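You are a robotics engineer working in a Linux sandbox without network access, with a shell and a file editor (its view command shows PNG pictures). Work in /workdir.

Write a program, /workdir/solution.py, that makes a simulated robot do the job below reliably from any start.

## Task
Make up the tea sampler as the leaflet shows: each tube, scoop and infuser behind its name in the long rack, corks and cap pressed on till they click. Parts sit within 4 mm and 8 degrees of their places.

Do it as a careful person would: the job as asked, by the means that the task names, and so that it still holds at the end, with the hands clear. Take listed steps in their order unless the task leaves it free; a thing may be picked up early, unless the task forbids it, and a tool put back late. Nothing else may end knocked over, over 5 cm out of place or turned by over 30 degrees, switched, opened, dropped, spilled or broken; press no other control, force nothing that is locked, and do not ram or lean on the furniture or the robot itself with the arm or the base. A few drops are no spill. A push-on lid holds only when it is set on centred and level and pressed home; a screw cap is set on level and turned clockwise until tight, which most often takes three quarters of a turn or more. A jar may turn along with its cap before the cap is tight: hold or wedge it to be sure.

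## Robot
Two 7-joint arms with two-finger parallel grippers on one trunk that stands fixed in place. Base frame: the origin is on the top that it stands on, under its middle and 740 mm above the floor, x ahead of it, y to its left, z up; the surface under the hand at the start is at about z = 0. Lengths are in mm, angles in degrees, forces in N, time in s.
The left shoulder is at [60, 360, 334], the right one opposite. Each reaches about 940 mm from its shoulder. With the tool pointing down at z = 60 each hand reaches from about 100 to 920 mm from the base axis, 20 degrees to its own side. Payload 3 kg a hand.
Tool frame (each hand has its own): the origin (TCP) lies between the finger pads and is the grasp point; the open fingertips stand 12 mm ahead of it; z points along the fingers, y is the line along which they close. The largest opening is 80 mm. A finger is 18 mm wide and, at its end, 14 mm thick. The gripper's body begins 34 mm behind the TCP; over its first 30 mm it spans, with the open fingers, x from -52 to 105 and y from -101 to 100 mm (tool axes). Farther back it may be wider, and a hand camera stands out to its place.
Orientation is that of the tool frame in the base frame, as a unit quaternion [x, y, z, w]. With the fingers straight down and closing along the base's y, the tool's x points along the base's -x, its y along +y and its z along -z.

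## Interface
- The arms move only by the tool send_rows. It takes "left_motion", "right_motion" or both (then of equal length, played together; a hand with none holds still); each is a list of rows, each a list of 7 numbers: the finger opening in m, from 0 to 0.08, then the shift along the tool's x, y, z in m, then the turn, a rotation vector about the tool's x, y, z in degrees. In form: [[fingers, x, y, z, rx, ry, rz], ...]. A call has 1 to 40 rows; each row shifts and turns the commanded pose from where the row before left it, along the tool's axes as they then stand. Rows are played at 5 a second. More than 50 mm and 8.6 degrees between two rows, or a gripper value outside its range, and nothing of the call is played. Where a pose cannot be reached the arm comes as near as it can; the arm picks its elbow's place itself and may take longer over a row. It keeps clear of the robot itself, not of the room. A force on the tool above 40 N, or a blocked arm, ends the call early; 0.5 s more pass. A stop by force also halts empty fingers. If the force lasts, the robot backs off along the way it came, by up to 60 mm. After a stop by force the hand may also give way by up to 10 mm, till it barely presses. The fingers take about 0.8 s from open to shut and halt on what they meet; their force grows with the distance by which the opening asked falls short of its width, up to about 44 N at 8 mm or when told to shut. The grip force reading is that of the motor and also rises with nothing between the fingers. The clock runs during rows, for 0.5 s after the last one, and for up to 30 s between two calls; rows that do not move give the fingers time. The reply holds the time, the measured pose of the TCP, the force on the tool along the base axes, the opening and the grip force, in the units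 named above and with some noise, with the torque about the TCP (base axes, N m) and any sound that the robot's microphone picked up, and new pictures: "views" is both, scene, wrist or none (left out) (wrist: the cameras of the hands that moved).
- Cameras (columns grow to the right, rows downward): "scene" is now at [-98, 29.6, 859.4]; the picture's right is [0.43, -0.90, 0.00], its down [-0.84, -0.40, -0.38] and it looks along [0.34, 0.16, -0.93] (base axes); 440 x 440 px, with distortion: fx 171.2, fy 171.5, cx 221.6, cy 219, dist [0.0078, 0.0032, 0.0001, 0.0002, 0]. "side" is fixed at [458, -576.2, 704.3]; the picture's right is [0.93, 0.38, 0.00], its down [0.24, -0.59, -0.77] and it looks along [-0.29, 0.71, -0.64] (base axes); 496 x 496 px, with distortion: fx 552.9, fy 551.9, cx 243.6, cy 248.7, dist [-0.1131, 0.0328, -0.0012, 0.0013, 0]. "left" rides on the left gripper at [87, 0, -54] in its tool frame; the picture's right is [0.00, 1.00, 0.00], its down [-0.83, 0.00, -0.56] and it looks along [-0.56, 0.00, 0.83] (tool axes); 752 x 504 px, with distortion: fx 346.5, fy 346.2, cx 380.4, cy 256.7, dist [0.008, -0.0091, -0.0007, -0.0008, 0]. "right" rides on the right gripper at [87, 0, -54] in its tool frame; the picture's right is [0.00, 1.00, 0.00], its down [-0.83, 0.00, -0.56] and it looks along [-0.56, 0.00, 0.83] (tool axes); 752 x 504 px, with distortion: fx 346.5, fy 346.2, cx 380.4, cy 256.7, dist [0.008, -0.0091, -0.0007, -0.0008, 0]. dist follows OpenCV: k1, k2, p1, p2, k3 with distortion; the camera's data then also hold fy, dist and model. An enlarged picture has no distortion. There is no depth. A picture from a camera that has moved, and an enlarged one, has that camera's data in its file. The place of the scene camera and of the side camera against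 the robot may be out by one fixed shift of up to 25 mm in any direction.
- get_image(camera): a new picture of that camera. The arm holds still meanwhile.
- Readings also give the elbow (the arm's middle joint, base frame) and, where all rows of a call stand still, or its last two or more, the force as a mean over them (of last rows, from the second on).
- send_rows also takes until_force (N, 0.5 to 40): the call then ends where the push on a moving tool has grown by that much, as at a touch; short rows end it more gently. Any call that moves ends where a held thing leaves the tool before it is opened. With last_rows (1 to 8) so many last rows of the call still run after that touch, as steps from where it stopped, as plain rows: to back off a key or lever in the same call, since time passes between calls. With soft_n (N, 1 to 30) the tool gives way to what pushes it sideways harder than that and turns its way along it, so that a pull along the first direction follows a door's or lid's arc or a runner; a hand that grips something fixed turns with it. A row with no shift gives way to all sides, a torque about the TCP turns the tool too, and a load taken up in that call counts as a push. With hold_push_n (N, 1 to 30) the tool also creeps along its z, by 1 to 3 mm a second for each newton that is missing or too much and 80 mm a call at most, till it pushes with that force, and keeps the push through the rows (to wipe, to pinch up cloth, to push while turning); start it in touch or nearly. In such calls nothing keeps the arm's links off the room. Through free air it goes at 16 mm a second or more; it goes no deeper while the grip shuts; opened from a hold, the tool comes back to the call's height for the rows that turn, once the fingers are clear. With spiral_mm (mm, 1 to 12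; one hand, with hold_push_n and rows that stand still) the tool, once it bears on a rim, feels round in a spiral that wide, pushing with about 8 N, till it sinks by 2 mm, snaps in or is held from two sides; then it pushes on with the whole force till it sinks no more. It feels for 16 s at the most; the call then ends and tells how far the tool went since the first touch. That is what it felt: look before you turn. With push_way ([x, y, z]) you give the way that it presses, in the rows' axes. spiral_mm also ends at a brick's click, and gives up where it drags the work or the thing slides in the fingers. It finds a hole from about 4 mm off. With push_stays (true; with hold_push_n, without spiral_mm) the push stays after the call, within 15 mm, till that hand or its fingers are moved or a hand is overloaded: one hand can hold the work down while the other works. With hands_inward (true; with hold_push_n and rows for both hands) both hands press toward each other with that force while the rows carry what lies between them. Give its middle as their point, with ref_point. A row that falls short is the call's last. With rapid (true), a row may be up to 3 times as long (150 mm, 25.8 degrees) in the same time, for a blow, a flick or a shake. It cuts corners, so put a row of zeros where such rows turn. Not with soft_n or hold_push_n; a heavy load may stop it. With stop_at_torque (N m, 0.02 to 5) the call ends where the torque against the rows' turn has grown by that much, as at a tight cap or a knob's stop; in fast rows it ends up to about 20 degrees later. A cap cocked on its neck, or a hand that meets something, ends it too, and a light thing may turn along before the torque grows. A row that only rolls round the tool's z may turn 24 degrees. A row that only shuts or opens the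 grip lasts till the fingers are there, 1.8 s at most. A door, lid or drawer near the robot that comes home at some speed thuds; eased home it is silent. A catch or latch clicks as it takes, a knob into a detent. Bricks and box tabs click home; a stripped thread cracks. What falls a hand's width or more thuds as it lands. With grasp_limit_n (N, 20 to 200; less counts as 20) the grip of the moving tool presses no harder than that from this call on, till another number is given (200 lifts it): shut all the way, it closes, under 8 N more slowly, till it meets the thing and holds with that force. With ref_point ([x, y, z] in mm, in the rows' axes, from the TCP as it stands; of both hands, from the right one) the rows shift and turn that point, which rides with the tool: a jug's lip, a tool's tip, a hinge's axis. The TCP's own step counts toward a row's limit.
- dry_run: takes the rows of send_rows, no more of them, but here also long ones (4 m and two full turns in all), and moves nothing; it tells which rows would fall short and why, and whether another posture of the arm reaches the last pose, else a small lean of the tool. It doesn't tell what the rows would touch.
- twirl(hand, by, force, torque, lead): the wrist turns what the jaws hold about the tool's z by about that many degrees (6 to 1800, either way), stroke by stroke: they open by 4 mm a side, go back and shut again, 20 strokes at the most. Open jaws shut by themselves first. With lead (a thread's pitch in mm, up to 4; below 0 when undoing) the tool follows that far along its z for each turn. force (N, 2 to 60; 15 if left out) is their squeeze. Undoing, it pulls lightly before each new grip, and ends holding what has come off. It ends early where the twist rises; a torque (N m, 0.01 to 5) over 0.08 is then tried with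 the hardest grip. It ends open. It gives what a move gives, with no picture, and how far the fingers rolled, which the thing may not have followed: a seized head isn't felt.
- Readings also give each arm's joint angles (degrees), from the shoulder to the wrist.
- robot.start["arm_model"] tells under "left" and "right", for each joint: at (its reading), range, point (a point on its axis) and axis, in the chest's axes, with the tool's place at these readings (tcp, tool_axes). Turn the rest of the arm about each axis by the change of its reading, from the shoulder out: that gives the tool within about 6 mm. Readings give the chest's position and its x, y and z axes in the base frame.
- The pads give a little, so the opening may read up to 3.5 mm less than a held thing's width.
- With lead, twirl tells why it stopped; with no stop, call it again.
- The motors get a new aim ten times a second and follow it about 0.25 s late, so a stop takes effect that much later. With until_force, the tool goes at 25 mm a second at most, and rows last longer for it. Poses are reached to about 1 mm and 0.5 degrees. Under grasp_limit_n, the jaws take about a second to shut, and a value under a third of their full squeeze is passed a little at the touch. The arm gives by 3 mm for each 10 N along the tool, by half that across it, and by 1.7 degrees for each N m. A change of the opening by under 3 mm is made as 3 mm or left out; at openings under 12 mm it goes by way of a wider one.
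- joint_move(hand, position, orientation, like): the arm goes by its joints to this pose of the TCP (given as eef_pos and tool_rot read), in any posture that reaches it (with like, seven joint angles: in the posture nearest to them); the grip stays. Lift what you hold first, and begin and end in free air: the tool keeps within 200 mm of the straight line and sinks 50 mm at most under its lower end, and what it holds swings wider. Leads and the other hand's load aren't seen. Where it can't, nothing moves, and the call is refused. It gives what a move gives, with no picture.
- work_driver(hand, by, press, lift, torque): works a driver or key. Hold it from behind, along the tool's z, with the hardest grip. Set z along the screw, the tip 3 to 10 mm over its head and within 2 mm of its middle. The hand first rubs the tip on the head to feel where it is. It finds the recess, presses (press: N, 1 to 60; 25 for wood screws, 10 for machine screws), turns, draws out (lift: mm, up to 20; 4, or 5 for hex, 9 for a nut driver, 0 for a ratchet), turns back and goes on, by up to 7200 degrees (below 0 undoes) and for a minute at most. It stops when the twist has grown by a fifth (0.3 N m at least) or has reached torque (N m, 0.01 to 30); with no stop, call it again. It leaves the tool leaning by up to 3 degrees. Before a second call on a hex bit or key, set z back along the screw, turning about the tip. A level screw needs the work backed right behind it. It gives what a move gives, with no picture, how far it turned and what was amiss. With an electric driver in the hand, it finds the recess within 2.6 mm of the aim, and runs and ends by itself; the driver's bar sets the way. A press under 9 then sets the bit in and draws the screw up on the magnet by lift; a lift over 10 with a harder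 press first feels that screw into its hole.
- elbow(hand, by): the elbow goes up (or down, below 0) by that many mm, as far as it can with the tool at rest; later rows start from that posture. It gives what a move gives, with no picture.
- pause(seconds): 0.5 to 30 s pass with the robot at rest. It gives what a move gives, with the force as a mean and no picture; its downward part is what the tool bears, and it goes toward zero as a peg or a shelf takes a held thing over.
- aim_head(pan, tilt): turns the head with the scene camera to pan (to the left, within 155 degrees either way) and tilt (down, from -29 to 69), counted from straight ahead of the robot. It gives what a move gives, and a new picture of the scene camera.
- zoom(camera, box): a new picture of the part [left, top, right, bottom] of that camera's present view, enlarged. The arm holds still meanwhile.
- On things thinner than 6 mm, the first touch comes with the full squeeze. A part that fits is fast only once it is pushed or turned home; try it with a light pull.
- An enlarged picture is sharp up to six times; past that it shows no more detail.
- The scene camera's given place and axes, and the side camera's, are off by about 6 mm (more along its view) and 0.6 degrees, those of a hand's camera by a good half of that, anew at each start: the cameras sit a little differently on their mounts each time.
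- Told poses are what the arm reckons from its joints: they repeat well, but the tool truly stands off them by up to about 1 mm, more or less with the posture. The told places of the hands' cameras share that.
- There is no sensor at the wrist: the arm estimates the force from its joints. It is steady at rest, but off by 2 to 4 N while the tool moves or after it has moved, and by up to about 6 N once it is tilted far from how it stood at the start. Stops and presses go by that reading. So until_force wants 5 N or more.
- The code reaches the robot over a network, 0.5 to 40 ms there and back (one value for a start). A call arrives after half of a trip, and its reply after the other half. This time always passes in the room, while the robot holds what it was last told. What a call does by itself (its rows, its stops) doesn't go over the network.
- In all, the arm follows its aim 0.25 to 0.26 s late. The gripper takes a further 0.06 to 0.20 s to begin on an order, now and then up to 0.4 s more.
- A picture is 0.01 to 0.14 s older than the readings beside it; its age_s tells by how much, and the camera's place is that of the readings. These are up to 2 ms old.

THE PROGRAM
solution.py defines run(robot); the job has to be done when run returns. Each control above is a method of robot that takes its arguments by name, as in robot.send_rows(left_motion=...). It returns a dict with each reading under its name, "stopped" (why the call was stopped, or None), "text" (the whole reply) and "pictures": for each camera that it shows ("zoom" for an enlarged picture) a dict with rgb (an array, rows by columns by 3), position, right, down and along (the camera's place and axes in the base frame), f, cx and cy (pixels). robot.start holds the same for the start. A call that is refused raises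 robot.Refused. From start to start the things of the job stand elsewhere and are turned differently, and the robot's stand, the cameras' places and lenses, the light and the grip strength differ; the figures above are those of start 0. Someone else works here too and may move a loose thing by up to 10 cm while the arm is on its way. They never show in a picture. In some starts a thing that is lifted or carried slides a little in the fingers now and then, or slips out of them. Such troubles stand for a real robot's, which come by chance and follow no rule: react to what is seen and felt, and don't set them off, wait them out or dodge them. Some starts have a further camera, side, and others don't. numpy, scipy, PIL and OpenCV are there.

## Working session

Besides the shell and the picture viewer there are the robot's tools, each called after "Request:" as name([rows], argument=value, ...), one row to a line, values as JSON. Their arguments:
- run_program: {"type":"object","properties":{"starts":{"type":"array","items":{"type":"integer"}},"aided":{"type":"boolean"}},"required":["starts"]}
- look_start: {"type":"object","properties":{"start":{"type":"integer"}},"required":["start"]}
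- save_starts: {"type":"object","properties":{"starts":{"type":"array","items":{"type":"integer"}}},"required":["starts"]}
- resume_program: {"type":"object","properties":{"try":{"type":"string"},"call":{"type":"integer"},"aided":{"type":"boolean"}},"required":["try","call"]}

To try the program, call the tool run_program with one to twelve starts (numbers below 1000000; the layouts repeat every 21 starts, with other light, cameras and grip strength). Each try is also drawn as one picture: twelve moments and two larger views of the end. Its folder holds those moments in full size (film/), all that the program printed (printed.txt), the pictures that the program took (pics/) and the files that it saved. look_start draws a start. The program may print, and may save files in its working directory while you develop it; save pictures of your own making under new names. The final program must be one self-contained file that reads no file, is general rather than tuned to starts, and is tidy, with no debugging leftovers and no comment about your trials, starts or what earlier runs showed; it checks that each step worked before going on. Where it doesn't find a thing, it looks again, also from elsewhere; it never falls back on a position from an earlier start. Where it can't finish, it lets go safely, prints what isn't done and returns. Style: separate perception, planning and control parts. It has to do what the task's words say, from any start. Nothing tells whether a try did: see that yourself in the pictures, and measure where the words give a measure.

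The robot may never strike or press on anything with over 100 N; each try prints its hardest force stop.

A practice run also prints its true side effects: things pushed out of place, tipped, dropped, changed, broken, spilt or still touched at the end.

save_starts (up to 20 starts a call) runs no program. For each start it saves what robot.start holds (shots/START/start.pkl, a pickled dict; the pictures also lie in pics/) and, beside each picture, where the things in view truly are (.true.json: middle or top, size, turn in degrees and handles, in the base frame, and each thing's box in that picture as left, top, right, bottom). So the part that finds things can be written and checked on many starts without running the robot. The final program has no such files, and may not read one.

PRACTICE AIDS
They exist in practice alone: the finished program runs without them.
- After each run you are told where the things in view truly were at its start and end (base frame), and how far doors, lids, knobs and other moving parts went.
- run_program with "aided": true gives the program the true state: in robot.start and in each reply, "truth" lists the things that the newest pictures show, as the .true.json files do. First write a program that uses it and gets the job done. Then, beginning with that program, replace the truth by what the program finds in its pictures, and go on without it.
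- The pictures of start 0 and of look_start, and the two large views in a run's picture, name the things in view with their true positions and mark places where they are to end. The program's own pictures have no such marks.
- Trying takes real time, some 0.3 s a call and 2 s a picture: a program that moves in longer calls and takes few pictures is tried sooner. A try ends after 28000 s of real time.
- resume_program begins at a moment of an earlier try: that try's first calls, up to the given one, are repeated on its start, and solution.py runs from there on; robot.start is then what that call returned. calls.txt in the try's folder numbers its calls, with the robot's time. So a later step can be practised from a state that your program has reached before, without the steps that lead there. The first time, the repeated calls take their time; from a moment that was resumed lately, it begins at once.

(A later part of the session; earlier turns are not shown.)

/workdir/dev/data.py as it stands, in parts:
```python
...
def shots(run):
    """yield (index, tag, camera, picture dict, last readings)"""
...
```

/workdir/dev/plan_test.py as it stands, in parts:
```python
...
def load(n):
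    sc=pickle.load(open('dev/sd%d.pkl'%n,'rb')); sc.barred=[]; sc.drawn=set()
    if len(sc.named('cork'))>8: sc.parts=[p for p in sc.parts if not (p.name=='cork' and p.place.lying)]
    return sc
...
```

```bash
cd /workdir; for s in 84 5 154 8; do echo "=== $s"; grep -E "LEANED|attitude|UPRIGHT|regrip|SLID|width|SETBACK|CARRY|grip |STOPPED|HEARD" runs/030_start$s/notes.txt | cut -c1-150 | head -48; done
```

```text
=== 84
55 CARRY scoop [247. 519.   6.] to scoop ('left', -45, False, (0, 0)) -172.5 -172.5 0.2 1.0 0.0
66 grip 25.7 [ 0.2 -0.1  1. ] [ 0.91 -1.91 -1.8 ] 31.2
68 LEANED scoop 195
68 SETBACK ('scoop', 'scoop') test lean
97 attitude (array([ 9.9, -2.5, 18.6]), np.float64(0.4))
97 CARRY scoop [247. 519.   6.] to scoop ('left', -45, False, (0, 0)) -172.5 -172.5 0.2 1.0 0.0
102 SETBACK ('scoop', 'scoop') the scoop is not where it was
131 attitude (array([ 6.6, -5.1, 51.5]), np.float64(0.46))
131 UPRIGHT -128 ('left', -30, False, (0, 0)) 120.0 0.4
153 attitude (array([ -2.6,  -7.2, -27. ]), np.float64(0.34))
153 CARRY scoop [247. 519.   6.] to scoop ('left', -40, False, (0, 0)) -180.0 -180.0 0.2 1.0 0.0
162 grip 22.4 [ 0.1 -0.3 -0.1] [ 0.68 -1.63 -0.43] 30.7
165 SLID 22 22.4 0.0
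167 width 0.0
167 SETBACK ('scoop', 'scoop') the part has slipped out
213 attitude (array([-5. ,  2.7, 48.5]), np.float64(0.33))
213 CARRY scoop [247. 519.   6.] to scoop ('left', 50, False, (0, 0)) -37.5 -37.5 0.2 0.0 0.72
222 grip 25.4 [ 0.8  0.5 -0. ] [ 0.85 -2.81 -1.22] 31.3
260 attitude (array([  0.1,  -0.2, -52.4]), np.float64(0.95))
260 CARRY scoop [212. 343.  12.] to scoop ('right', 20, False, (0, 0)) 22.5 22.5 0.66 1.0 1.0
269 grip 24.8 [-0.  -0.3 -0.4] [-1.41 -0.88  0.53] 30.9
302 attitude (array([-0.2, -0.2, -1.4]), np.float64(0.99))
302 CARRY infuser [ 300. -156.    6.] to infuser ('left', 0, False, (0, 0)) 75.0 60.0 1.0 1.0 1.0
315 grip 18.2 [-0.   0.4 -0.2] [ 1.5  -0.62  1.28] 30.8
317 LEANED infuser 250
317 SETBACK ('infuser', 'infuser') test lean
344 attitude (array([-0.6,  0.4,  0. ]), np.float64(1.0))
344 CARRY infuser [ 301. -155.    6.] to infuser ('left', 0, False, (0, 0)) 75.0 60.0 1.0 1.0 1.0
357 grip 18.2 [0.3 0.3 0. ] [ 1.27 -0.21  0.8 ] 31.3
372 CARRY cap [ 61. -80.   0.] to infuser ('left', 15, False, (0, 0)) 138.0 -60.0 1.0 1.0 1.0
382 grip 20.1 [-0.1 -0.1 -0.1] [ 0.22 -2.05  0.24] 31.3
=== 5
38 CARRY scoop [345. 408.   6.] to scoop ('right', 15, False, (0, 0)) -60.0 -60.0 0.88 1.0 1.0
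55 grip 25.2 [-0.3 -0.   0.6] [-0.23 -1.34  0.43] 36.4
57 LEANED scoop 195
57 SETBACK ('scoop', 'scoop') test lean
89 attitude (array([  3.4, -10.5,  -0.7]), np.float64(0.99))
89 UPRIGHT -162 ('right', 15, False, (0, 0)) -60.0 0.91
104 regrip 25.6 [ 0.  -0.   2.9] [0.3  0.04 0.16]
121 attitude (array([-0.6,  0.4,  1.9]), np.float64(1.0))
121 CARRY scoop [345. 407.   6.] to scoop ('right', 15, False, (0, 0)) -60.0 -60.0 0.88 1.0 1.0
138 grip 25.6 [ 0.1 -0.1  0.6] [-0.82 -0.04  1.33] 35.7
141 SLID 22 25.6 19.4
142 STOPPED send_rows stopped in row 4 (right hand): the held thing left the tool; the commanded pose is now the measured one
142 SETBACK ('scoop', 'scoop') stopped in row 4 (right hand): the held thing left the tool; the commanded pose is now the measured one
173 attitude (array([  9.5,   5.1, -41.3]), np.float64(1.0))
173 UPRIGHT -62 ('left', 15, False, (0, 0)) 60.0 0.75
179 regrip 24.5 [0.5 0.2 6.9] [-0.5   2.08  2.3 ]
187 attitude (array([ 0.4,  2.9, -1.7]), np.float64(1.0))
187 UPRIGHT -8 ('left', 15, False, (0, 0)) 135.0 0.53
197 regrip 24.8 [-0.   0.4  2.8] [-0.28  0.26  0.31]
208 attitude (array([ 1.3, -0.3, -0.4]), np.float64(1.0))
208 CARRY scoop [347. 407.   6.] to scoop ('right', 15, False, (0, 0)) -30.0 -30.0 1.0 1.0 1.0
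227 grip 24.8 [ 0.7 -0.8 -0.4] [-1.39 -0.22  1.05] 35.7
252 attitude (array([ 0.5,  0. , -3.6]), np.float64(0.78))
252 CARRY infuser [ 405. -221.    6.] to infuser ('right', 0, False, (0, 0)) 135.0 165.0 0.82 1.0 1.0
264 grip 18.0 [ 0.5  0.1 -0.3] [-0.49  0.84  1.06] 36.1
266 LEANED infuser 250
266 SETBACK ('infuser', 'infuser') test lean
289 attitude (array([-0.6,  0. , 20. ]), np.float64(0.88))
289 CARRY infuser [ 405. -221.    6.] to infuser ('right', 0, False, (0, 0)) -180.0 -135.0 0.82 1.0 1.0
298 grip 17.6 [-0.2  0.1 -0.6] [-0.91  0.58  1.33] 35.8
313 CARRY cap [  69. -119.    0.] to infuser ('left', 0, False, (0, 0)) -111.0 75.0 0.75 1.0 1.0
327 grip 20.2 [-0.   0.1 -0.7] [ 0.32 -0.29 -0.13] 35.5
=== 154
35 CARRY scoop [325. 278.   6.] to scoop ('right', 0, False, (0, 0)) -172.5 -172.5 1.0 1.0 1.0
50 grip 25.8 [-0.  -0.1 -0.3] [ 0.42 -0.77 -1.28] 44.3
52 LEANED scoop 195
52 SETBACK ('scoop', 'scoop') test lean
82 attitude (array([-5.6, -8.6,  0.1]), np.float64(0.42))
82 CARRY scoop [325. 277.   6.] to scoop ('right', 0, False, (0, 0)) -172.5 -172.5 1.0 1.0 1.0
92 SETBACK ('scoop', 'scoop') the scoop is not where it was
122 attitude (array([-5.9, -8.7,  3.8]), np.float64(0.48))
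122 UPRIGHT 146 ('right', 0, False, (0, 0)) -120.0 0.93
133 regrip 0.0 [-0.  -0.2  3.3] [-0.64 -0.34  0.63]
146 attitude (array([-3.8, -0.6, 19.2]), np.float64(0.39))
146 CARRY scoop [325. 277.   6.] to scoop ('right', 0, False, (0, 0)) -60.0 -60.0 0.98 1.0 1.0
156 SETBACK ('scoop', 'scoop') the scoop is not where it was
185 attitude (array([-4.4,  0.1, 38.9]), np.float64(0.36))
185 CARRY scoop [325. 277.   6.] to scoop ('right', 0, False, (0, 0)) -7.5 -7.5 1.0 1.0 1.0
198 SETBACK ('scoop', 'scoop') something is in the way to the scoop
227 attitude (array([ -5.5,   2.8, -23.5]), np.float64(0.39))
227 CARRY scoop [325. 277.   6.] to scoop ('right', 0, False, (0, 0)) -120.0 -120.0 0.83 1.0 1.0
237 SETBACK ('scoop', 'scoop') the scoop is not where it was
266 attitude (array([-4.2,  0.6, 53.3]), np.float64(0.42))
266 CARRY scoop [325. 277.   6.] to scoop ('right', 0, False, (0, 0)) 60.0 60.0 0.83 1.0 1.0
276 SETBACK ('scoop', 'scoop') the scoop is not where it was
=== 8
34 CARRY scoop [331. 379.   6.] to scoop ('right', 15, False, (0, 0)) -120.0 -120.0 0.77 1.0 1.0
51 grip 24.9 [-0.1  0.7  0.4] [-0.35 -1.45  4.99] 27.2
53 LEANED scoop 195
53 SETBACK ('scoop', 'scoop') test lean
82 attitude (array([ 1.4, -9.1,  1.2]), np.float64(0.91))
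82 UPRIGHT -172 ('right', 0, False, (0, 0)) -60.0 0.54
84 SETBACK ('scoop', 'scoop') no way there
94 attitude (array([ 1.6, -9. , -2.6]), np.float64(0.79))
94 UPRIGHT -170 ('right', -15, False, (0, 0)) 120.0 0.51
108 regrip 25.3 [-0.4  0.4  2.8] [-4.43  0.78  0.96]
122 attitude (array([-9. , -8.6, -6.2]), np.float64(0.89))
122 UPRIGHT 134 ('right', 0, False, (0, 0)) -127.5 0.54
124 SETBACK ('scoop', 'scoop') no way there
137 attitude (array([-9.8, -7.8,  4.6]), np.float64(1.0))
137 UPRIGHT 129 ('right', 0, False, (0, 0)) 37.5 0.54
164 attitude (array([  4.5,   3.6, -38.9]), np.float64(0.38))
164 CARRY scoop [331. 379.   6.] to scoop ('right', 15, False, (0, 0)) -157.5 -157.5 0.65 1.0 1.0
177 SETBACK ('scoop', 'scoop') the scoop is not where it was
207 attitude (array([-0.7,  9.7, 45.6]), np.float64(0.47))
207 UPRIGHT 4 ('right', 0, False, (0, 0)) -127.5 0.54
209 SETBACK ('scoop', 'scoop') no way there
215 attitude (array([  1.2,   1.3, -30.5]), np.float64(0.47))
215 CARRY scoop [331. 379.   6.] to scoop ('left', 15, False, (0, 0)) 30.0 30.0 0.58 1.0 1.0
225 SETBACK ('scoop', 'scoop') something is in the way to the scoop
253 attitude (array([ -5.5,   8.7, -33. ]), np.float64(0.48))
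253 UPRIGHT 32 ('right', 0, False, (0, 0)) 120.0 0.61
268 regrip 0.0 [ 0.6 -0.3  3.6] [-1.   -1.55  3.23]
282 attitude (array([-0.3, -8.6, 25. ]), np.float64(0.5))
282 UPRIGHT 178 ('right', 0, False, (0, 0)) 60.0 0.62
284 SETBACK ('scoop', 'scoop') no way there
293 attitude (array([ -3.3,   6.4, -27.1]), np.float64(0.46))
293 UPRIGHT 27 ('right', 0, False, (0, 0)) 127.5 0.62
309 regrip 0.0 [ 0.3 -0.3  2.9] [-1.58 -0.18  2.81]
324 attitude (array([ 3.3, -2.1, 10.3]), np.float64(0.42))
324 CARRY scoop [332. 376.   6.] to scoop ('left', -15, False, (0, 0)) -142.5 -142.5 0.74 1.0 0.83
333 SETBACK ('scoop', 'scoop') the scoop is not where it was
363 attitude (array([  3.9,   0.7, -44.3]), np.float64(0.44))
363 CARRY scoop [332. 376.   6.] to scoop ('right', -15, False, (0, 0)) 52.5 52.5 0.79 1.0 0.78
374 SETBACK ('scoop', 'scoop') the scoop is not where it was
```

```bash
cd /workdir; cat dev/crop.py dev/data.py
```

```text
import sys; sys.path.insert(0,'dev')
from data import *
G={}; exec(src(),G); G['note']=lambda *a:None
run=sys.argv[1]; pt=np.array(list(map(float,sys.argv[2].split(',')))); half=int(sys.argv[3]); calls=list(map(int,sys.argv[4:]))
vs=view_at(G,run,*calls); ims=[draw(v,[pt[None]],pt,half,380) for v in vs]
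while len(ims)%4 and len(ims)>4: ims.append(ims[0]*0)
cv2.imwrite('/tmp/crop.png',np.vstack([np.hstack(ims[i:i+4]) for i in range(0,len(ims),4)]))
import pickle, glob, os, json, cv2, numpy as np
def shots(run):
    """yield (index, tag, camera, picture dict, last readings)"""
    log=pickle.load(open(run+'/log.pkl','rb'))
    files=sorted(glob.glob(run+'/pics/*.png')); byn={}
    metas=[(f,json.load(open(f[:-4]+'.json'))) for f in files]
    last=None; k=0; out=[]
    for i,(n,a,r,t) in enumerate(log):
        if 'left_eef_pos' in r: last=r
        for cam,p in r['pics'].items():
            for j,(f,m) in enumerate(metas):
                if f.endswith('_'+cam+'.png') and np.allclose(m['position'],p['position']) and m.get('age_s')==p.get('age_s') and m['f']==p['f'] and m['cx']==p['cx']:
                    metas.pop(j); pic=dict(p); pic['file']=f
                    out.append((i,t,a.get('camera',cam),pic,last)); break
    return out
def withrgb(p):
    p=dict(p); p['rgb']=cv2.imread(p['file'])[:,:,::-1].copy(); return p
def truth(run):
    log=pickle.load(open(run+'/log.pkl','rb')); return log[0][2].get('truth')
def src(*names):
    return ''.join(open(f).read() for f in sorted(glob.glob('/workdir/dev/src/*.py')) if not names or any(os.path.basename(f).startswith(n) for n in names))
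def views(G,run,hand,tags=None,mount=np.zeros(6)):
    out=[]
    for i,t,c,p,r in shots(run):
        if c==hand and (tags is None or t in tags):
            v=G['View'](withrgb(p),np.array(r[c+'_eef_pos']),r[c+'_width'],mount); v.index=i; v.tag=t; v.file=p['file']; v.r=r; out.append(v)
    return out
def draw(view,outlines,centre=None,half=60,size=400,gain=1.0):
    uv=[view.project(o.points if hasattr(o,'points') else o) for o in outlines]
    c=np.concatenate(uv).mean(0) if centre is None else view.project(centre)
    s=size/(2*half); M=np.array([[s,0,size/2-s*c[0]],[0,s,size/2-s*c[1]]])
    im=cv2.warpAffine(np.clip(view.rgb*gain,0,255).astype(np.uint8)[:,:,::-1].copy(),M,(size,size),flags=cv2.INTER_CUBIC)
    for k,U in enumerate(uv):
        for u in U: cv2.circle(im,tuple(np.round(((u-c)*s+size/2)*4).astype(int).tolist()),5,[(0,255,0),(255,0,255),(255,255,0)][k%3],-1,cv2.LINE_AA,2)
    return im
def survey(G,n,tags=('survey',)):
    M=pickle.load(open('/workdir/dev/m13.pkl','rb'))[n]; run='/workdir/runs/%s_start%d'%('013' if n<33 else '014',n)
    return [v for h in ('left','right') for v in views(G,run,h,tags,M[h])],truth(run),M['pose']
def mounts(run):
    import re
    t=open(run+'/notes.txt').read(); m=re.findall(r'calibrated \[([^\]]*)\]',t); return {h:np.array(x.replace(',',' ').split(),float)[:6] for h,x in zip(('right','left'),m)}
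def view_at(G,run,*calls):
    M=mounts(run); out={}
    for i,t,c,p,r in shots(run):
        if i in calls and c in M:
            v=G['View'](withrgb(p),np.array(r[c+'_eef_pos']),r[c+'_width'],M[c]); v.index=i; v.r=r; v.hand=c; out[i]=v
    return [out[i] for i in calls]
```

```bash
cd /workdir; python - <<'E'
import sys; sys.path.insert(0,'dev')
from data import *
for s in (154,8,84):
    run='runs/030_start%d'%s
    print(s,[i for i,t,c,p,r in shots(run)][:90])
E
python dev/crop.py runs/030_start154 325,277,95 90 79 82 119 122 143 146 182 185 2>&1 | tail -2
```

```text
154 [0, 0, 0, 0, 5, 7, 9, 13, 15, 17, 19, 21, 24, 31, 33, 35, 43, 46, 59, 61, 63, 67, 69, 71, 80, 82, 89, 92, 99, 101, 103, 107, 109, 111, 120, 122, 144, 146, 153, 156, 163, 165, 167, 171, 173, 175, 183, 185, 192, 195, 205, 207, 209, 213, 215, 217, 225, 227, 234, 237, 244, 246, 248, 252, 254, 256, 264, 266, 273, 276]
8 [0, 0, 0, 0, 5, 7, 9, 13, 15, 17, 19, 21, 23, 30, 32, 34, 44, 47, 60, 62, 64, 68, 70, 72, 80, 82, 91, 94, 120, 122, 135, 137, 162, 164, 174, 177, 184, 186, 188, 192, 194, 196, 205, 207, 213, 215, 219, 222, 229, 233, 236, 239, 241, 243, 251, 253, 280, 282, 291, 293, 322, 324, 330, 333, 337, 341, 344, 347, 349, 351, 361, 363, 371, 374]
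84 [0, 0, 0, 0, 6, 8, 10, 14, 16, 18, 20, 23, 25, 33, 35, 38, 40, 44, 46, 51, 53, 55, 59, 62, 72, 74, 76, 80, 82, 84, 95, 97, 99, 102, 106, 108, 110, 114, 116, 118, 129, 131, 151, 153, 155, 158, 169, 172, 175, 181, 183, 185, 190, 192, 194, 199, 201, 203, 211, 213, 215, 218, 226, 230, 235, 243, 252, 260, 262, 265, 274, 278, 283, 293, 302, 308, 311, 322, 325, 327, 330, 332, 334, 341, 344, 350, 353, 362, 366, 371]
            ~~~^^^
KeyError: 79
```

```bash
cd /workdir; python dev/crop.py runs/030_start154 325,277,85 130 33 80 82 120 122 144 146 183 2>&1 | tail -2; cp /tmp/crop.png /tmp/c1.png; python dev/crop.py runs/030_start8 331,379,85 130 80 82 120 122 135 137 162 164 2>&1 | tail -2; cp /tmp/crop.png /tmp/c2.png
```

```text
(no output)
```

View /tmp/c1.png

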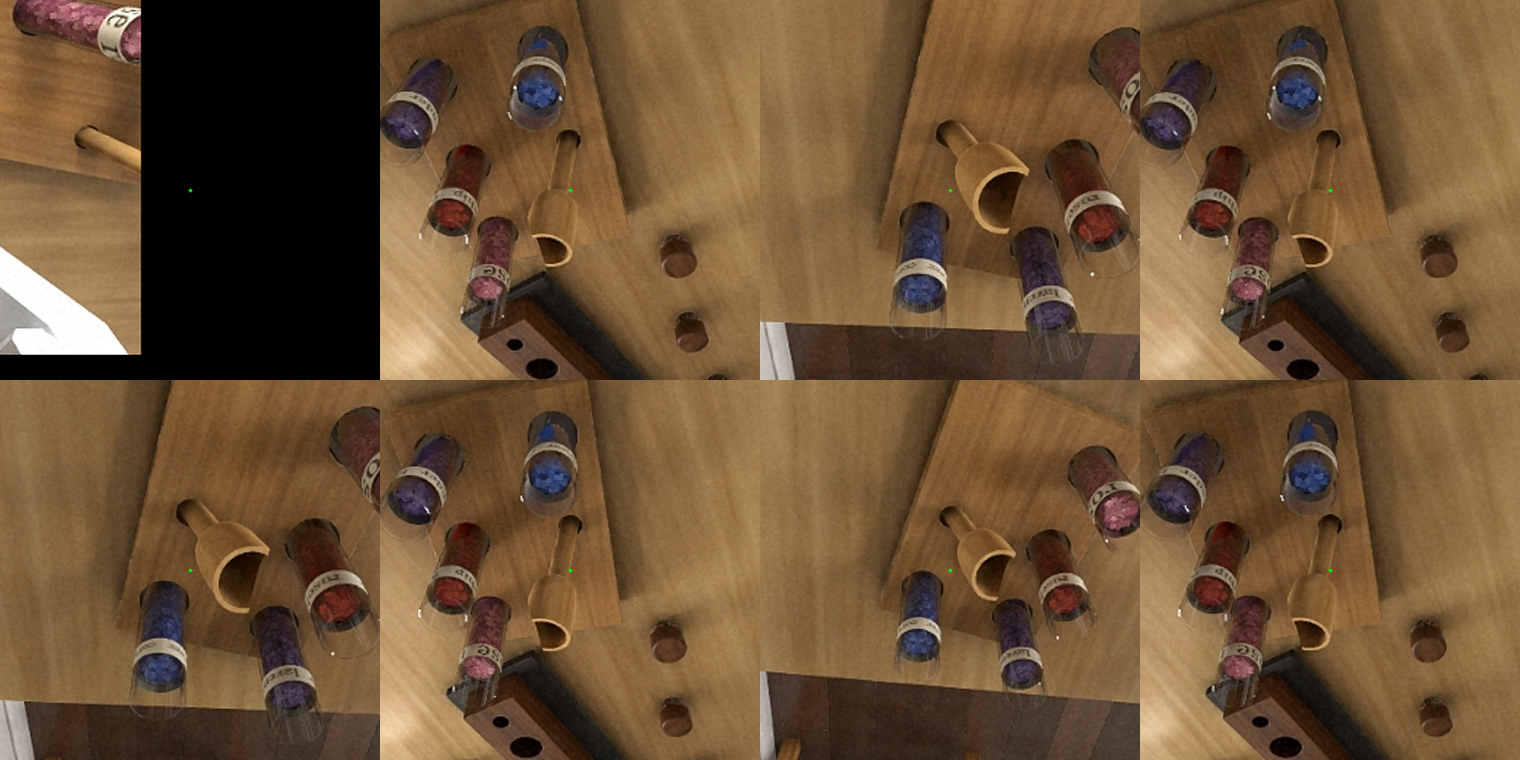

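View /tmp/c2.png

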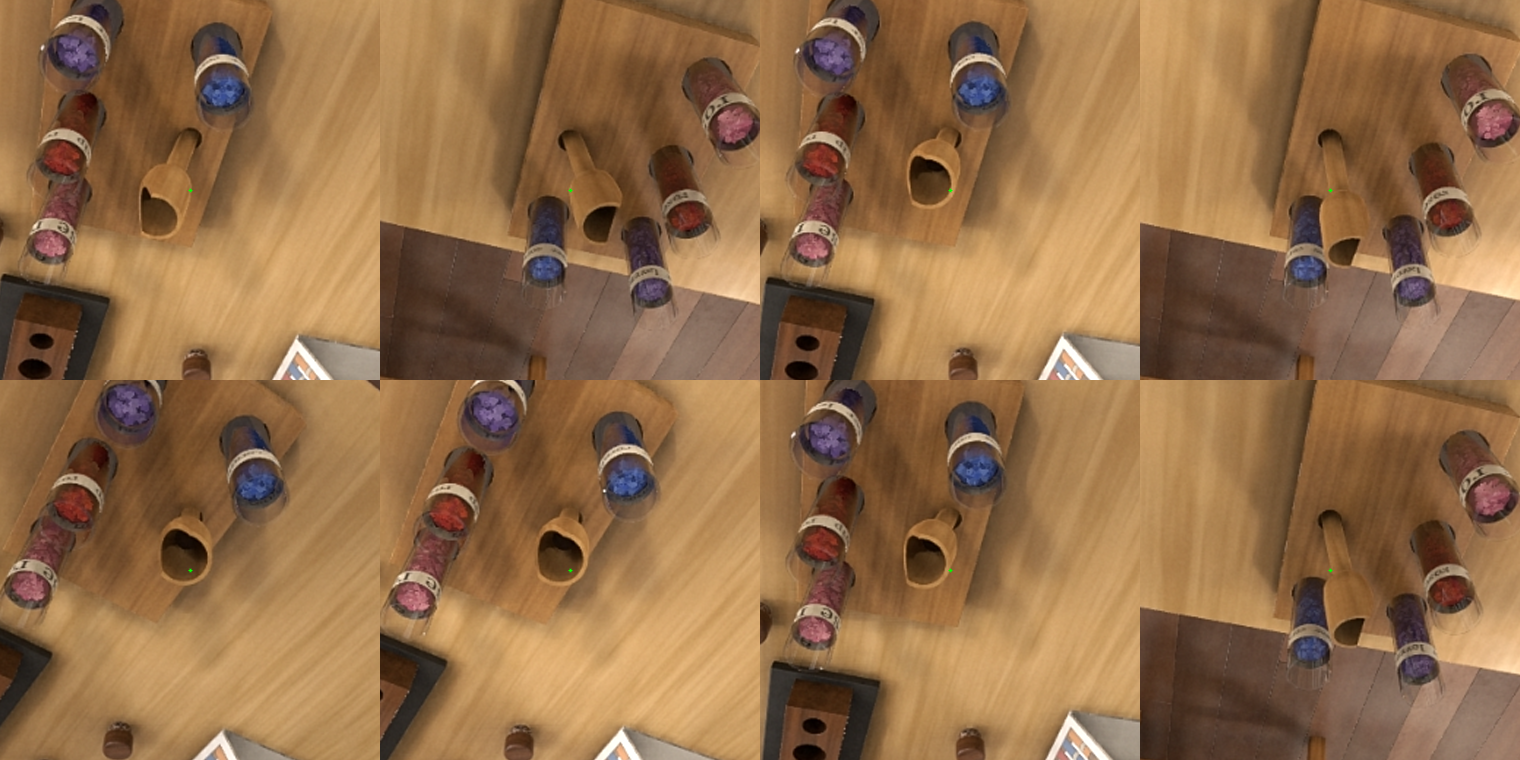

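```bash
cd /workdir; cat > dev/an65.py <<'E'
import glob,re,numpy as np
n=0; out=[]; slips=[]; cnt={}
for run in sorted(glob.glob('runs/0[12]*')):
    k=int(run[5:8])
    if k<17 or k in (21,23,24,26,28,29): continue
    try: L=open(run+'/notes.txt').read().split('\n')
    except: continue
    cur=None; last=None
    def close():
        if cur and last is not None:
            kind='tube' if cur not in('cork','cap','scoop','infuser') else cur
            cnt[kind]=cnt.get(kind,0)+1
            if kind not in('cork','cap') and last>2.5: out.append((run[5:],cur,last,nf))
    for l in L:
        m=re.match(r'\d+ (CARRY|EARLY) (\w+)',l)
        if m: close(); cur=m.group(2); last=None; nf=0
        m=re.match(r'\d+ feel .*?\[([^\]]*)\]',l)
        if m: last=float(m.group(1).split()[2]); nf+=1
        if 'SETBACK' in l and ('left the tool' in l or 'slipped' in l): slips.append((run[5:],cur))
    close()
print(cnt); print(out); print([s for s in slips if s[1]!='cork'], sum(s[1]=='cork' for s in slips))
E
python dev/an65.py; cat dev/slips.py | head -30
```

```text
{'cork': 509, 'tube': 485, 'scoop': 57, 'infuser': 41, 'cap': 47}
[('017_start57', 'lavender', 17.7, 1), ('017_start61', 'scoop', 17.6, 34), ('018_start50', 'lavender', 2.6, 1), ('020_start66', 'marigold', 2.9, 1), ('020_start82', 'scoop', 10.9, 47), ('027_start162', 'scoop', 57.3, 17)]
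[('018_start63', 'cornflower'), ('018_start74', 'rose'), ('018_start74', 'chamomile'), ('018_start74', 'chamomile'), ('020_start69', 'lavender'), ('022_start97', 'rose'), ('025_start115', 'rosehip'), ('025_start116', 'lavender'), ('025_start118', 'marigold'), ('025_start96', 'cornflower'), ('027_start151', 'cornflower'), ('027_start154', 'infuser'), ('027_start162', 'lavender'), ('027_start162', 'lavender'), ('027_start162', 'scoop'), ('027_start167', 'rosehip')] 10
import pickle,glob,re,numpy as np,sys
n=0
for run in sorted(glob.glob('runs/0*_start*')):
    try: log=pickle.load(open(run+'/log.pkl','rb')); notes=open(run+'/notes.txt').read().split('\n')
    except Exception: continue
    if not any('CARRY' in l for l in notes) or int(run[5:8])<int(sys.argv[1]): continue
    n+=1; grip=None
    for i,(name,k,r,t) in enumerate(log):
        if 'left the tool' in (r.get('stopped') or ''):
            h='left' if 'left hand' in r['stopped'] else 'right'
            C=[l for l in notes if re.match(r'\d+ (CARRY|EARLY)',l) and int(l.split()[0])<=i]
            g=[int(l.split()[0]) for l in notes if re.match(r'\d+ grip',l) and int(l.split()[0])<=i][-1]; rg=log[g][2]
            print(run[5:],i,name[:5],C[-1].split()[2],'carry#',len(C),'rise',round(r[h+'_eef_pos'][2]-rg[h+'_eef_pos'][2]),'dxy',round(np.linalg.norm(np.subtract(r[h+'_eef_pos'],rg[h+'_eef_pos'])[:2])),'dt',round(r['time_s']-rg['time_s'],1),r.get('heard'))
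print(n,'runs')
```

```bash
cd /workdir; python dev/slips.py 17 | grep -v " cork " | cut -c1-110; for r in 017_start61 020_start82 027_start162; do grep -E "CARRY scoop" runs/$r/notes.txt | cut -c1-120; done; echo; grep -h "CARRY scoop" runs/02[257]*/notes.txt | sed -E 's/.*to (scoop|None) //' | awk '{print $1,$2,$6,$7,$8}' | sort | uniq -c | sort -k1nr | head -50
```

```text
018_start63 209 send_ cornflower carry# 7 rise 49 dxy 0 dt 1.2 None
018_start74 113 send_ rose carry# 3 rise 49 dxy 1 dt 1.3 None
018_start74 176 send_ chamomile carry# 5 rise 50 dxy 0 dt 1.2 None
018_start74 205 send_ chamomile carry# 6 rise 49 dxy 0 dt 1.3 None
020_start69 140 send_ lavender carry# 4 rise 50 dxy 1 dt 1.3 None
022_start97 77 send_ rose carry# 2 rise 45 dxy 1 dt 1.2 None
025_start115 227 send_ rosehip carry# 7 rise 45 dxy 0 dt 1.2 None
025_start116 249 send_ lavender carry# 7 rise 42 dxy 0 dt 1.1 None
025_start118 157 send_ marigold carry# 5 rise 49 dxy 1 dt 1.3 None
025_start96 184 send_ cornflower carry# 6 rise 49 dxy 0 dt 1.2 None
027_start151 189 send_ cornflower carry# 6 rise 43 dxy 0 dt 1.1 None
027_start154 617 send_ infuser carry# 19 rise 50 dxy 0 dt 1.3 None
027_start162 136 send_ lavender carry# 4 rise 51 dxy 0 dt 1.3 None
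027_start162 165 send_ lavender carry# 5 rise 49 dxy 0 dt 1.2 None
027_start162 667 send_ scoop carry# 19 rise 69 dxy 192 dt 59.0 None
027_start167 216 send_ rosehip carry# 7 rise 49 dxy 0 dt 1.3 None
030_start1 132 send_ scoop carry# 2 rise 71 dxy 1 dt 5.0 None
030_start5 142 send_ scoop carry# 2 rise 59 dxy 1 dt 5.2 None
80 runs
542 CARRY scoop [377. 291.   6.] to scoop ('left', 0, False, (0, 0)) 75.0 75.0 0.64 1.0 1.0
540 CARRY scoop [377. 289.   6.] to scoop ('left', 0, False, (0, 0)) 90.0 90.0 0.63 1.0 1.0
594 CARRY scoop [402. 556.   6.] to scoop ('left', 25, False, (0, 0)) 60.0 60.0 0.6 1.0 1.0
686 CARRY scoop [402. 556.   6.] to scoop ('left', 25, False, (0, 0)) 60.0 60.0 0.61 1.0 1.0
715 CARRY scoop [402. 556.   6.] to scoop ('left', 25, False, (0, 0)) 60.0 60.0 0.61 1.0 1.0
739 CARRY scoop [402. 556.   6.] to scoop ('left', -25, False, (0, 0)) -120.0 -120.0 0.6 1.0 0.5
763 CARRY scoop [402. 556.   6.] to None ('left', 0, False, (0, 0)) 157.5 157.5 1.0 1.0 1.0
787 CARRY scoop [402. 556.   6.] to None ('left', 0, False, (0, 0)) -7.5 -7.5 1.0 1.0 1.0

      2 ('left', -30, -120.0 -120.0 0.2
      2 ('left', -55, -120.0 -120.0 0.2
      2 ('left', 25, 60.0 60.0 0.61
      2 ('right', 0, -120.0 -120.0 1.0
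      1 ('left', -20, -127.5 -127.5 0.52
      1 ('left', -20, -127.5 -127.5 0.55
      1 ('left', -25, -120.0 -120.0 0.46
      1 ('left', -25, -120.0 -120.0 0.6
      1 ('left', 0, -120.0 -120.0 0.59
      1 ('left', 0, -120.0 -120.0 0.83
      1 ('left', 0, -127.5 -127.5 0.6
      1 ('left', 0, -127.5 -127.5 0.85
      1 ('left', 0, -7.5 -7.5 1.0
      1 ('left', 0, 142.5 142.5 1.0
      1 ('left', 0, 157.5 157.5 1.0
      1 ('left', 15, 60.0 60.0 0.52
      1 ('left', 15, 60.0 60.0 0.53
      1 ('left', 25, 60.0 60.0 0.52
      1 ('left', 25, 60.0 60.0 0.58
      1 ('left', 25, 60.0 60.0 0.59
      1 ('left', 25, 60.0 60.0 0.6
      1 ('right', -15, -60.0 -60.0 0.51
      1 ('right', 0, -120.0 -120.0 0.51
      1 ('right', 0, -60.0 -60.0 0.98
      1 ('right', 0, 60.0 60.0 0.77
      1 ('right', 15, -142.5 -142.5 0.74
      1 ('right', 25, 60.0 60.0 0.72
      1 ('right', 25, 60.0 60.0 0.74
      1 ('right', 25, 60.0 60.0 0.75
      1 ('right', 5, -120.0 -120.0 0.44
      1 ('right', 5, -120.0 -120.0 0.47
      1 ('right', 5, -120.0 -120.0 0.48
```

```bash
cd /workdir; cp -r dev/src dev/src_bak12; cat dev/an64.py | head -30; cat dev/sub.py; cat dev/plan_test.py; python - <<'E'
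import pickle
log=pickle.load(open('runs/030_start154/log.pkl','rb'))
for i in (35,82,122,146):
    print([t for t in log[i][2].get('truth',[]) if 'scoop' in str(t.get('name'))])
E
```

```text
import sys,re; sys.path.insert(0,'dev')
from data import *
G={}; exec(src(),G); G['note']=lambda *a:None; globals().update(G); np.set_printoptions(precision=1,suppress=True)
pl=Place(np.array([330.,-355.5,6]),80,depth=19)
for calls in ((609,612),(643,675),(707,740),(740,771),(675,707)):
    f=attitude(view_at(G,'runs/027_start154',*calls),KINDS['infuser'],pl); print(calls,f.values,round(f.support,2),(turn_by(f.values)@UP)[:2]*100)
def sub(p,a,b,n=1):
    p='/workdir/dev/src/'+p+('' if p.endswith('.py') else '.py')
    s=open(p).read(); assert s.count(a)==n,(p,a,s.count(a)); open(p,'w').write(s.replace(a,b))
import sys,time; sys.path.insert(0,'dev')
from data import *
exec(src()); np.set_printoptions(precision=2,suppress=True,linewidth=200)
def load(n):
    sc=pickle.load(open('dev/sd%d.pkl'%n,'rb')); sc.barred=[]; sc.drawn=set()
    if len(sc.named('cork'))>8: sc.parts=[p for p in sc.parts if not (p.name=='cork' and p.place.lying)]
    return sc
def sim(n):
    sc=load(n); J={h:PARK for h in HANDS}; out=[]; t0=time.time()
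    def do(part,c,end):
        h=c.hold.hand; J[other_hand(h)]=PARK; J[h]=c.put.hover; part.place=c.target
        out.append('%s%s%s%s%s'%(part.name[:2] if part.name!='cork' else 'k',h[0].upper(),c.hold.lean or '',c.hold.tip if c.hold.tip[0] else '','' if c.mark>=.5 else '(%.2f)'%c.mark)+end)
    def move(part,target):
        for k in range(3):
            d=part.kind.plug and clearing_drag(sc,part,J)
            if d: out.append('DRAG(%s %.2f)'%(d[1].hold.key[:2],d[1].mark)); sc.draw_stand(d[0],d[1].target.foot-d[0].place.foot)
            c=Planner(sc,part,J).plan(target)
            if not c or c.mark<.13: pickle.dump((sc,part,target),open('/tmp/hard_%d_%s_%d.pkl'%(n%21,part.name,len(out)),'wb'))
            if not c: out.append('%s NONE'%part.name[:5]); part.place=target; return
            do(part,c,'' if c.target is target else '>')
            if c.target is target: return
    for part in [p for p in sc.parts if p.kind.plug]:
        c=early_carry(sc,part,J)
        if c: do(part,c,'!')
    for t in TEAS: move(sc.named(t)[0],sc.seat(t))
    corks=sc.named('cork'); D=norm(np.array([c.middle for c in corks])[:,None]-[sc.seat(t).foot for t in TEAS])**2
    for i,j in sorted(zip(*linear_sum_assignment(D)),key=lambda p:p[1]): move(corks[i],sc.seat(TEAS[j],'cork'))
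    for t in ('scoop','infuser'): move(sc.named(t)[0],sc.seat(t))
    move(sc.named('cap')[0],sc.seat('infuser','cap'))
    print(n%21,round(time.time()-t0),' '.join(o for o in out if any(c in o for c in '(!>N')),flush=True)
if __name__=='__main__':
  for n in map(int,sys.argv[1:]): sim(n)
[{'name': 'tea scoop', 'centre': [325.0, 278.0, 60.0], 'size': [27.0, 27.0, 108.0], 'yaw': -102.0, 'tilt': 0, 'foot_top_z': [6.0, 114.0]}]
[{'name': 'tea scoop', 'centre': [316.0, 272.0, 59.0], 'size': [27.0, 27.0, 108.0], 'yaw': -102.0, 'tilt': 15, 'foot_top_z': [2.0, 116.0]}]
[{'name': 'tea scoop', 'centre': [316.0, 272.0, 59.0], 'size': [27.0, 27.0, 108.0], 'yaw': -102.0, 'tilt': 15, 'foot_top_z': [2.0, 116.0]}]
[{'name': 'tea scoop', 'centre': [315.0, 268.0, 59.0], 'size': [27.0, 27.0, 108.0], 'yaw': -102.0, 'tilt': 15, 'foot_top_z': [2.0, 116.0]}]
```

```bash
cd /workdir
cat > dev/an66.py <<'E'
import sys,re; sys.path.insert(0,'dev')
from data import *
# collect attitude cases: views + truth
cases=[]
for run in sorted(glob.glob('runs/030_*'))+sorted(glob.glob('runs/026_*')):
    log=pickle.load(open(run+'/log.pkl','rb')); N=open(run+'/notes.txt').read().split('\n'); idx=[i for i,t,c,p,r in shots(run)]
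    t0={t['name']:t for t in log[0][2]['truth']}
    for l in N:
        if re.match(r'\d+ attitude',l):
            i=int(l.split()[0]); calls=[j for j in idx if j<=i][-2:]
            name=[m for m in N if re.match(r'\d+ CARRY (scoop|infuser)',m) and int(m.split()[0])<i][-1].split()[2]
            T=[t for t in log[i][2]['truth'] if name in t['name'] and 'cap' not in t['name']]
            if T: cases.append((run,calls,name,T[0],[t for k,t in t0.items() if name in k][:1]))
pickle.dump(cases,open('dev/att.pkl','wb'))
for r,c,n,T,t0 in cases: print(r[5:],c,n,T['centre'],T['yaw'],T['tilt'],'|',t0 and (t0[0]['centre'][:2],t0[0]['yaw']))
E
python dev/an66.py | sed 's/\.0//g' | cut -c1-110
```

```text
030_start1 [78, 80] scoop [378, 308, 60] -100 11 | ([387, 310], -101)
030_start1 [95, 97] scoop [381, 316, 60] -103 11 | ([387, 310], -101)
030_start1 [108, 110] scoop [388, 308, 60] -102 0 | ([387, 310], -101)
030_start1 [156, 158] scoop [392, 329, 35] 56 84 | ([387, 310], -101)
030_start1 [193, 195] scoop [392, 329, 35] 56 84 | ([387, 310], -101)
030_start1 [230, 232] scoop [392, 329, 35] 56 84 | ([387, 310], -101)
030_start1 [266, 268] scoop [392, 329, 35] 56 84 | ([387, 310], -101)
030_start10 [83, 85] scoop [311, 298, 60] -89 11 | ([319, 301], -89)
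030_start10 [112, 114] scoop [311, 306, 60] -92 12 | ([319, 301], -89)
030_start10 [136, 140] scoop [320, 302, 60] -93 2 | ([319, 301], -89)
030_start10 [277, 279] scoop [310, 290, 36] 174 85 | ([319, 301], -89)
030_start10 [316, 318] scoop [310, 290, 36] 174 85 | ([319, 301], -89)
030_start10 [341, 343] scoop [310, 290, 36] 174 85 | ([319, 301], -89)
030_start10 [366, 369] scoop [310, 290, 36] 174 85 | ([319, 301], -89)
030_start10 [407, 410] scoop [310, 290, 36] 174 85 | ([319, 301], -89)
030_start100 [80, 83] scoop [249, 515, 59] -103 14 | ([258, 521], -104)
030_start100 [99, 101] scoop [261, 512, 60] -100 12 | ([258, 521], -104)
030_start100 [112, 114] scoop [258, 523, 60] -99 0 | ([258, 521], -104)
030_start100 [476, 478] scoop [249, 523, 60] -104 8 | ([258, 521], -104)
030_start154 [80, 82] scoop [316, 272, 59] -102 15 | ([325, 278], -102)
030_start154 [120, 122] scoop [316, 272, 59] -102 15 | ([325, 278], -102)
030_start154 [144, 146] scoop [315, 268, 59] -102 15 | ([325, 278], -102)
030_start154 [183, 185] scoop [315, 268, 59] -102 15 | ([325, 278], -102)
030_start154 [225, 227] scoop [315, 268, 59] -103 15 | ([325, 278], -102)
030_start154 [264, 266] scoop [315, 268, 59] -103 15 | ([325, 278], -102)
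030_start162 [77, 79] scoop [396, 553, 60] -83 8 | ([402, 556], -83)
030_start162 [95, 97] scoop [404, 552, 60] -83 5 | ([402, 556], -83)
030_start162 [108, 110] scoop [403, 556, 60] -83 0 | ([402, 556], -83)
030_start162 [514, 516] scoop [394, 556, 60] -89 11 | ([402, 556], -83)
030_start5 [87, 89] scoop [336, 404, 60] -101 12 | ([345, 407], -101)
030_start5 [119, 121] scoop [346, 408, 60] -101 0 | ([345, 407], -101)
030_start5 [170, 173] scoop [347, 399, 60] -146 13 | ([345, 407], -101)
030_start5 [185, 187] scoop [349, 406, 60] -145 3 | ([345, 407], -101)
030_start5 [205, 208] scoop [346, 405, 60] -145 0 | ([345, 407], -101)
030_start5 [250, 252] scoop [238, 238, 66] -88 0 | ([345, 407], -101)
030_start5 [287, 289] infuser [405, -220, 56] -85 0 | ([405, -221], -86)
030_start8 [80, 82] scoop [323, 377, 60] -88 11 | ([331, 380], -89)
030_start8 [91, 94] scoop [323, 377, 60] -88 11 | ([331, 380], -89)
030_start8 [120, 122] scoop [324, 387, 59] -92 14 | ([331, 380], -89)
030_start8 [135, 137] scoop [324, 387, 59] -92 14 | ([331, 380], -89)
030_start8 [162, 164] scoop [323, 387, 59] -92 15 | ([331, 380], -89)
030_start8 [205, 207] scoop [323, 387, 59] -92 15 | ([331, 380], -89)
030_start8 [213, 215] scoop [323, 387, 59] -92 15 | ([331, 380], -89)
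030_start8 [251, 253] scoop [323, 387, 59] -92 15 | ([331, 380], -89)
030_start8 [280, 282] scoop [324, 389, 59] -86 15 | ([331, 380], -89)
030_start8 [291, 293] scoop [324, 389, 59] -86 15 | ([331, 380], -89)
030_start8 [322, 324] scoop [323, 389, 59] -79 16 | ([331, 380], -89)
030_start8 [361, 363] scoop [323, 389, 59] -79 16 | ([331, 380], -89)
030_start84 [95, 97] scoop [239, 512, 59] -93 15 | ([248, 519], -94)
030_start84 [129, 131] scoop [239, 512, 59] -93 15 | ([248, 519], -94)
030_start84 [151, 153] scoop [239, 512, 59] -93 15 | ([248, 519], -94)
030_start84 [211, 213] scoop [239, 512, 59] -98 15 | ([248, 519], -94)
030_start84 [252, 260] scoop [211, 343, 66] -147 0 | ([248, 519], -94)
030_start84 [293, 302] scoop [211, 344, 66] -94 0 | ([248, 519], -94)
030_start84 [341, 344] infuser [301, -154, 56] -88 0 | ([301, -156], -88)
026_start101 [725, 727] scoop [256, 196, 66] -90 0 | ([411, 355], -95)
026_start111 [810, 812] scoop [261, 182, 66] -88 0 | ([399, 342], -81)
026_start138 [723, 725] scoop [264, 266, 66] -87 0 | ([387, 444], -117)
026_start86 [734, 739] scoop [302, 386, 66] -87 0 | ([406, 539], -94)
026_start88 [764, 767] scoop [265, 404, 66] -85 0 | ([334, 592], -67)
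026_start91 [716, 718] scoop [207, 141, 66] -82 0 | ([325, 278], -102)
026_start93 [683, 685] scoop [261, 396, 66] -86 4 | ([220, 576], -89)
026_start98 [742, 744] scoop [327, 186, 66] -101 0 | ([311, 342], -100)
```

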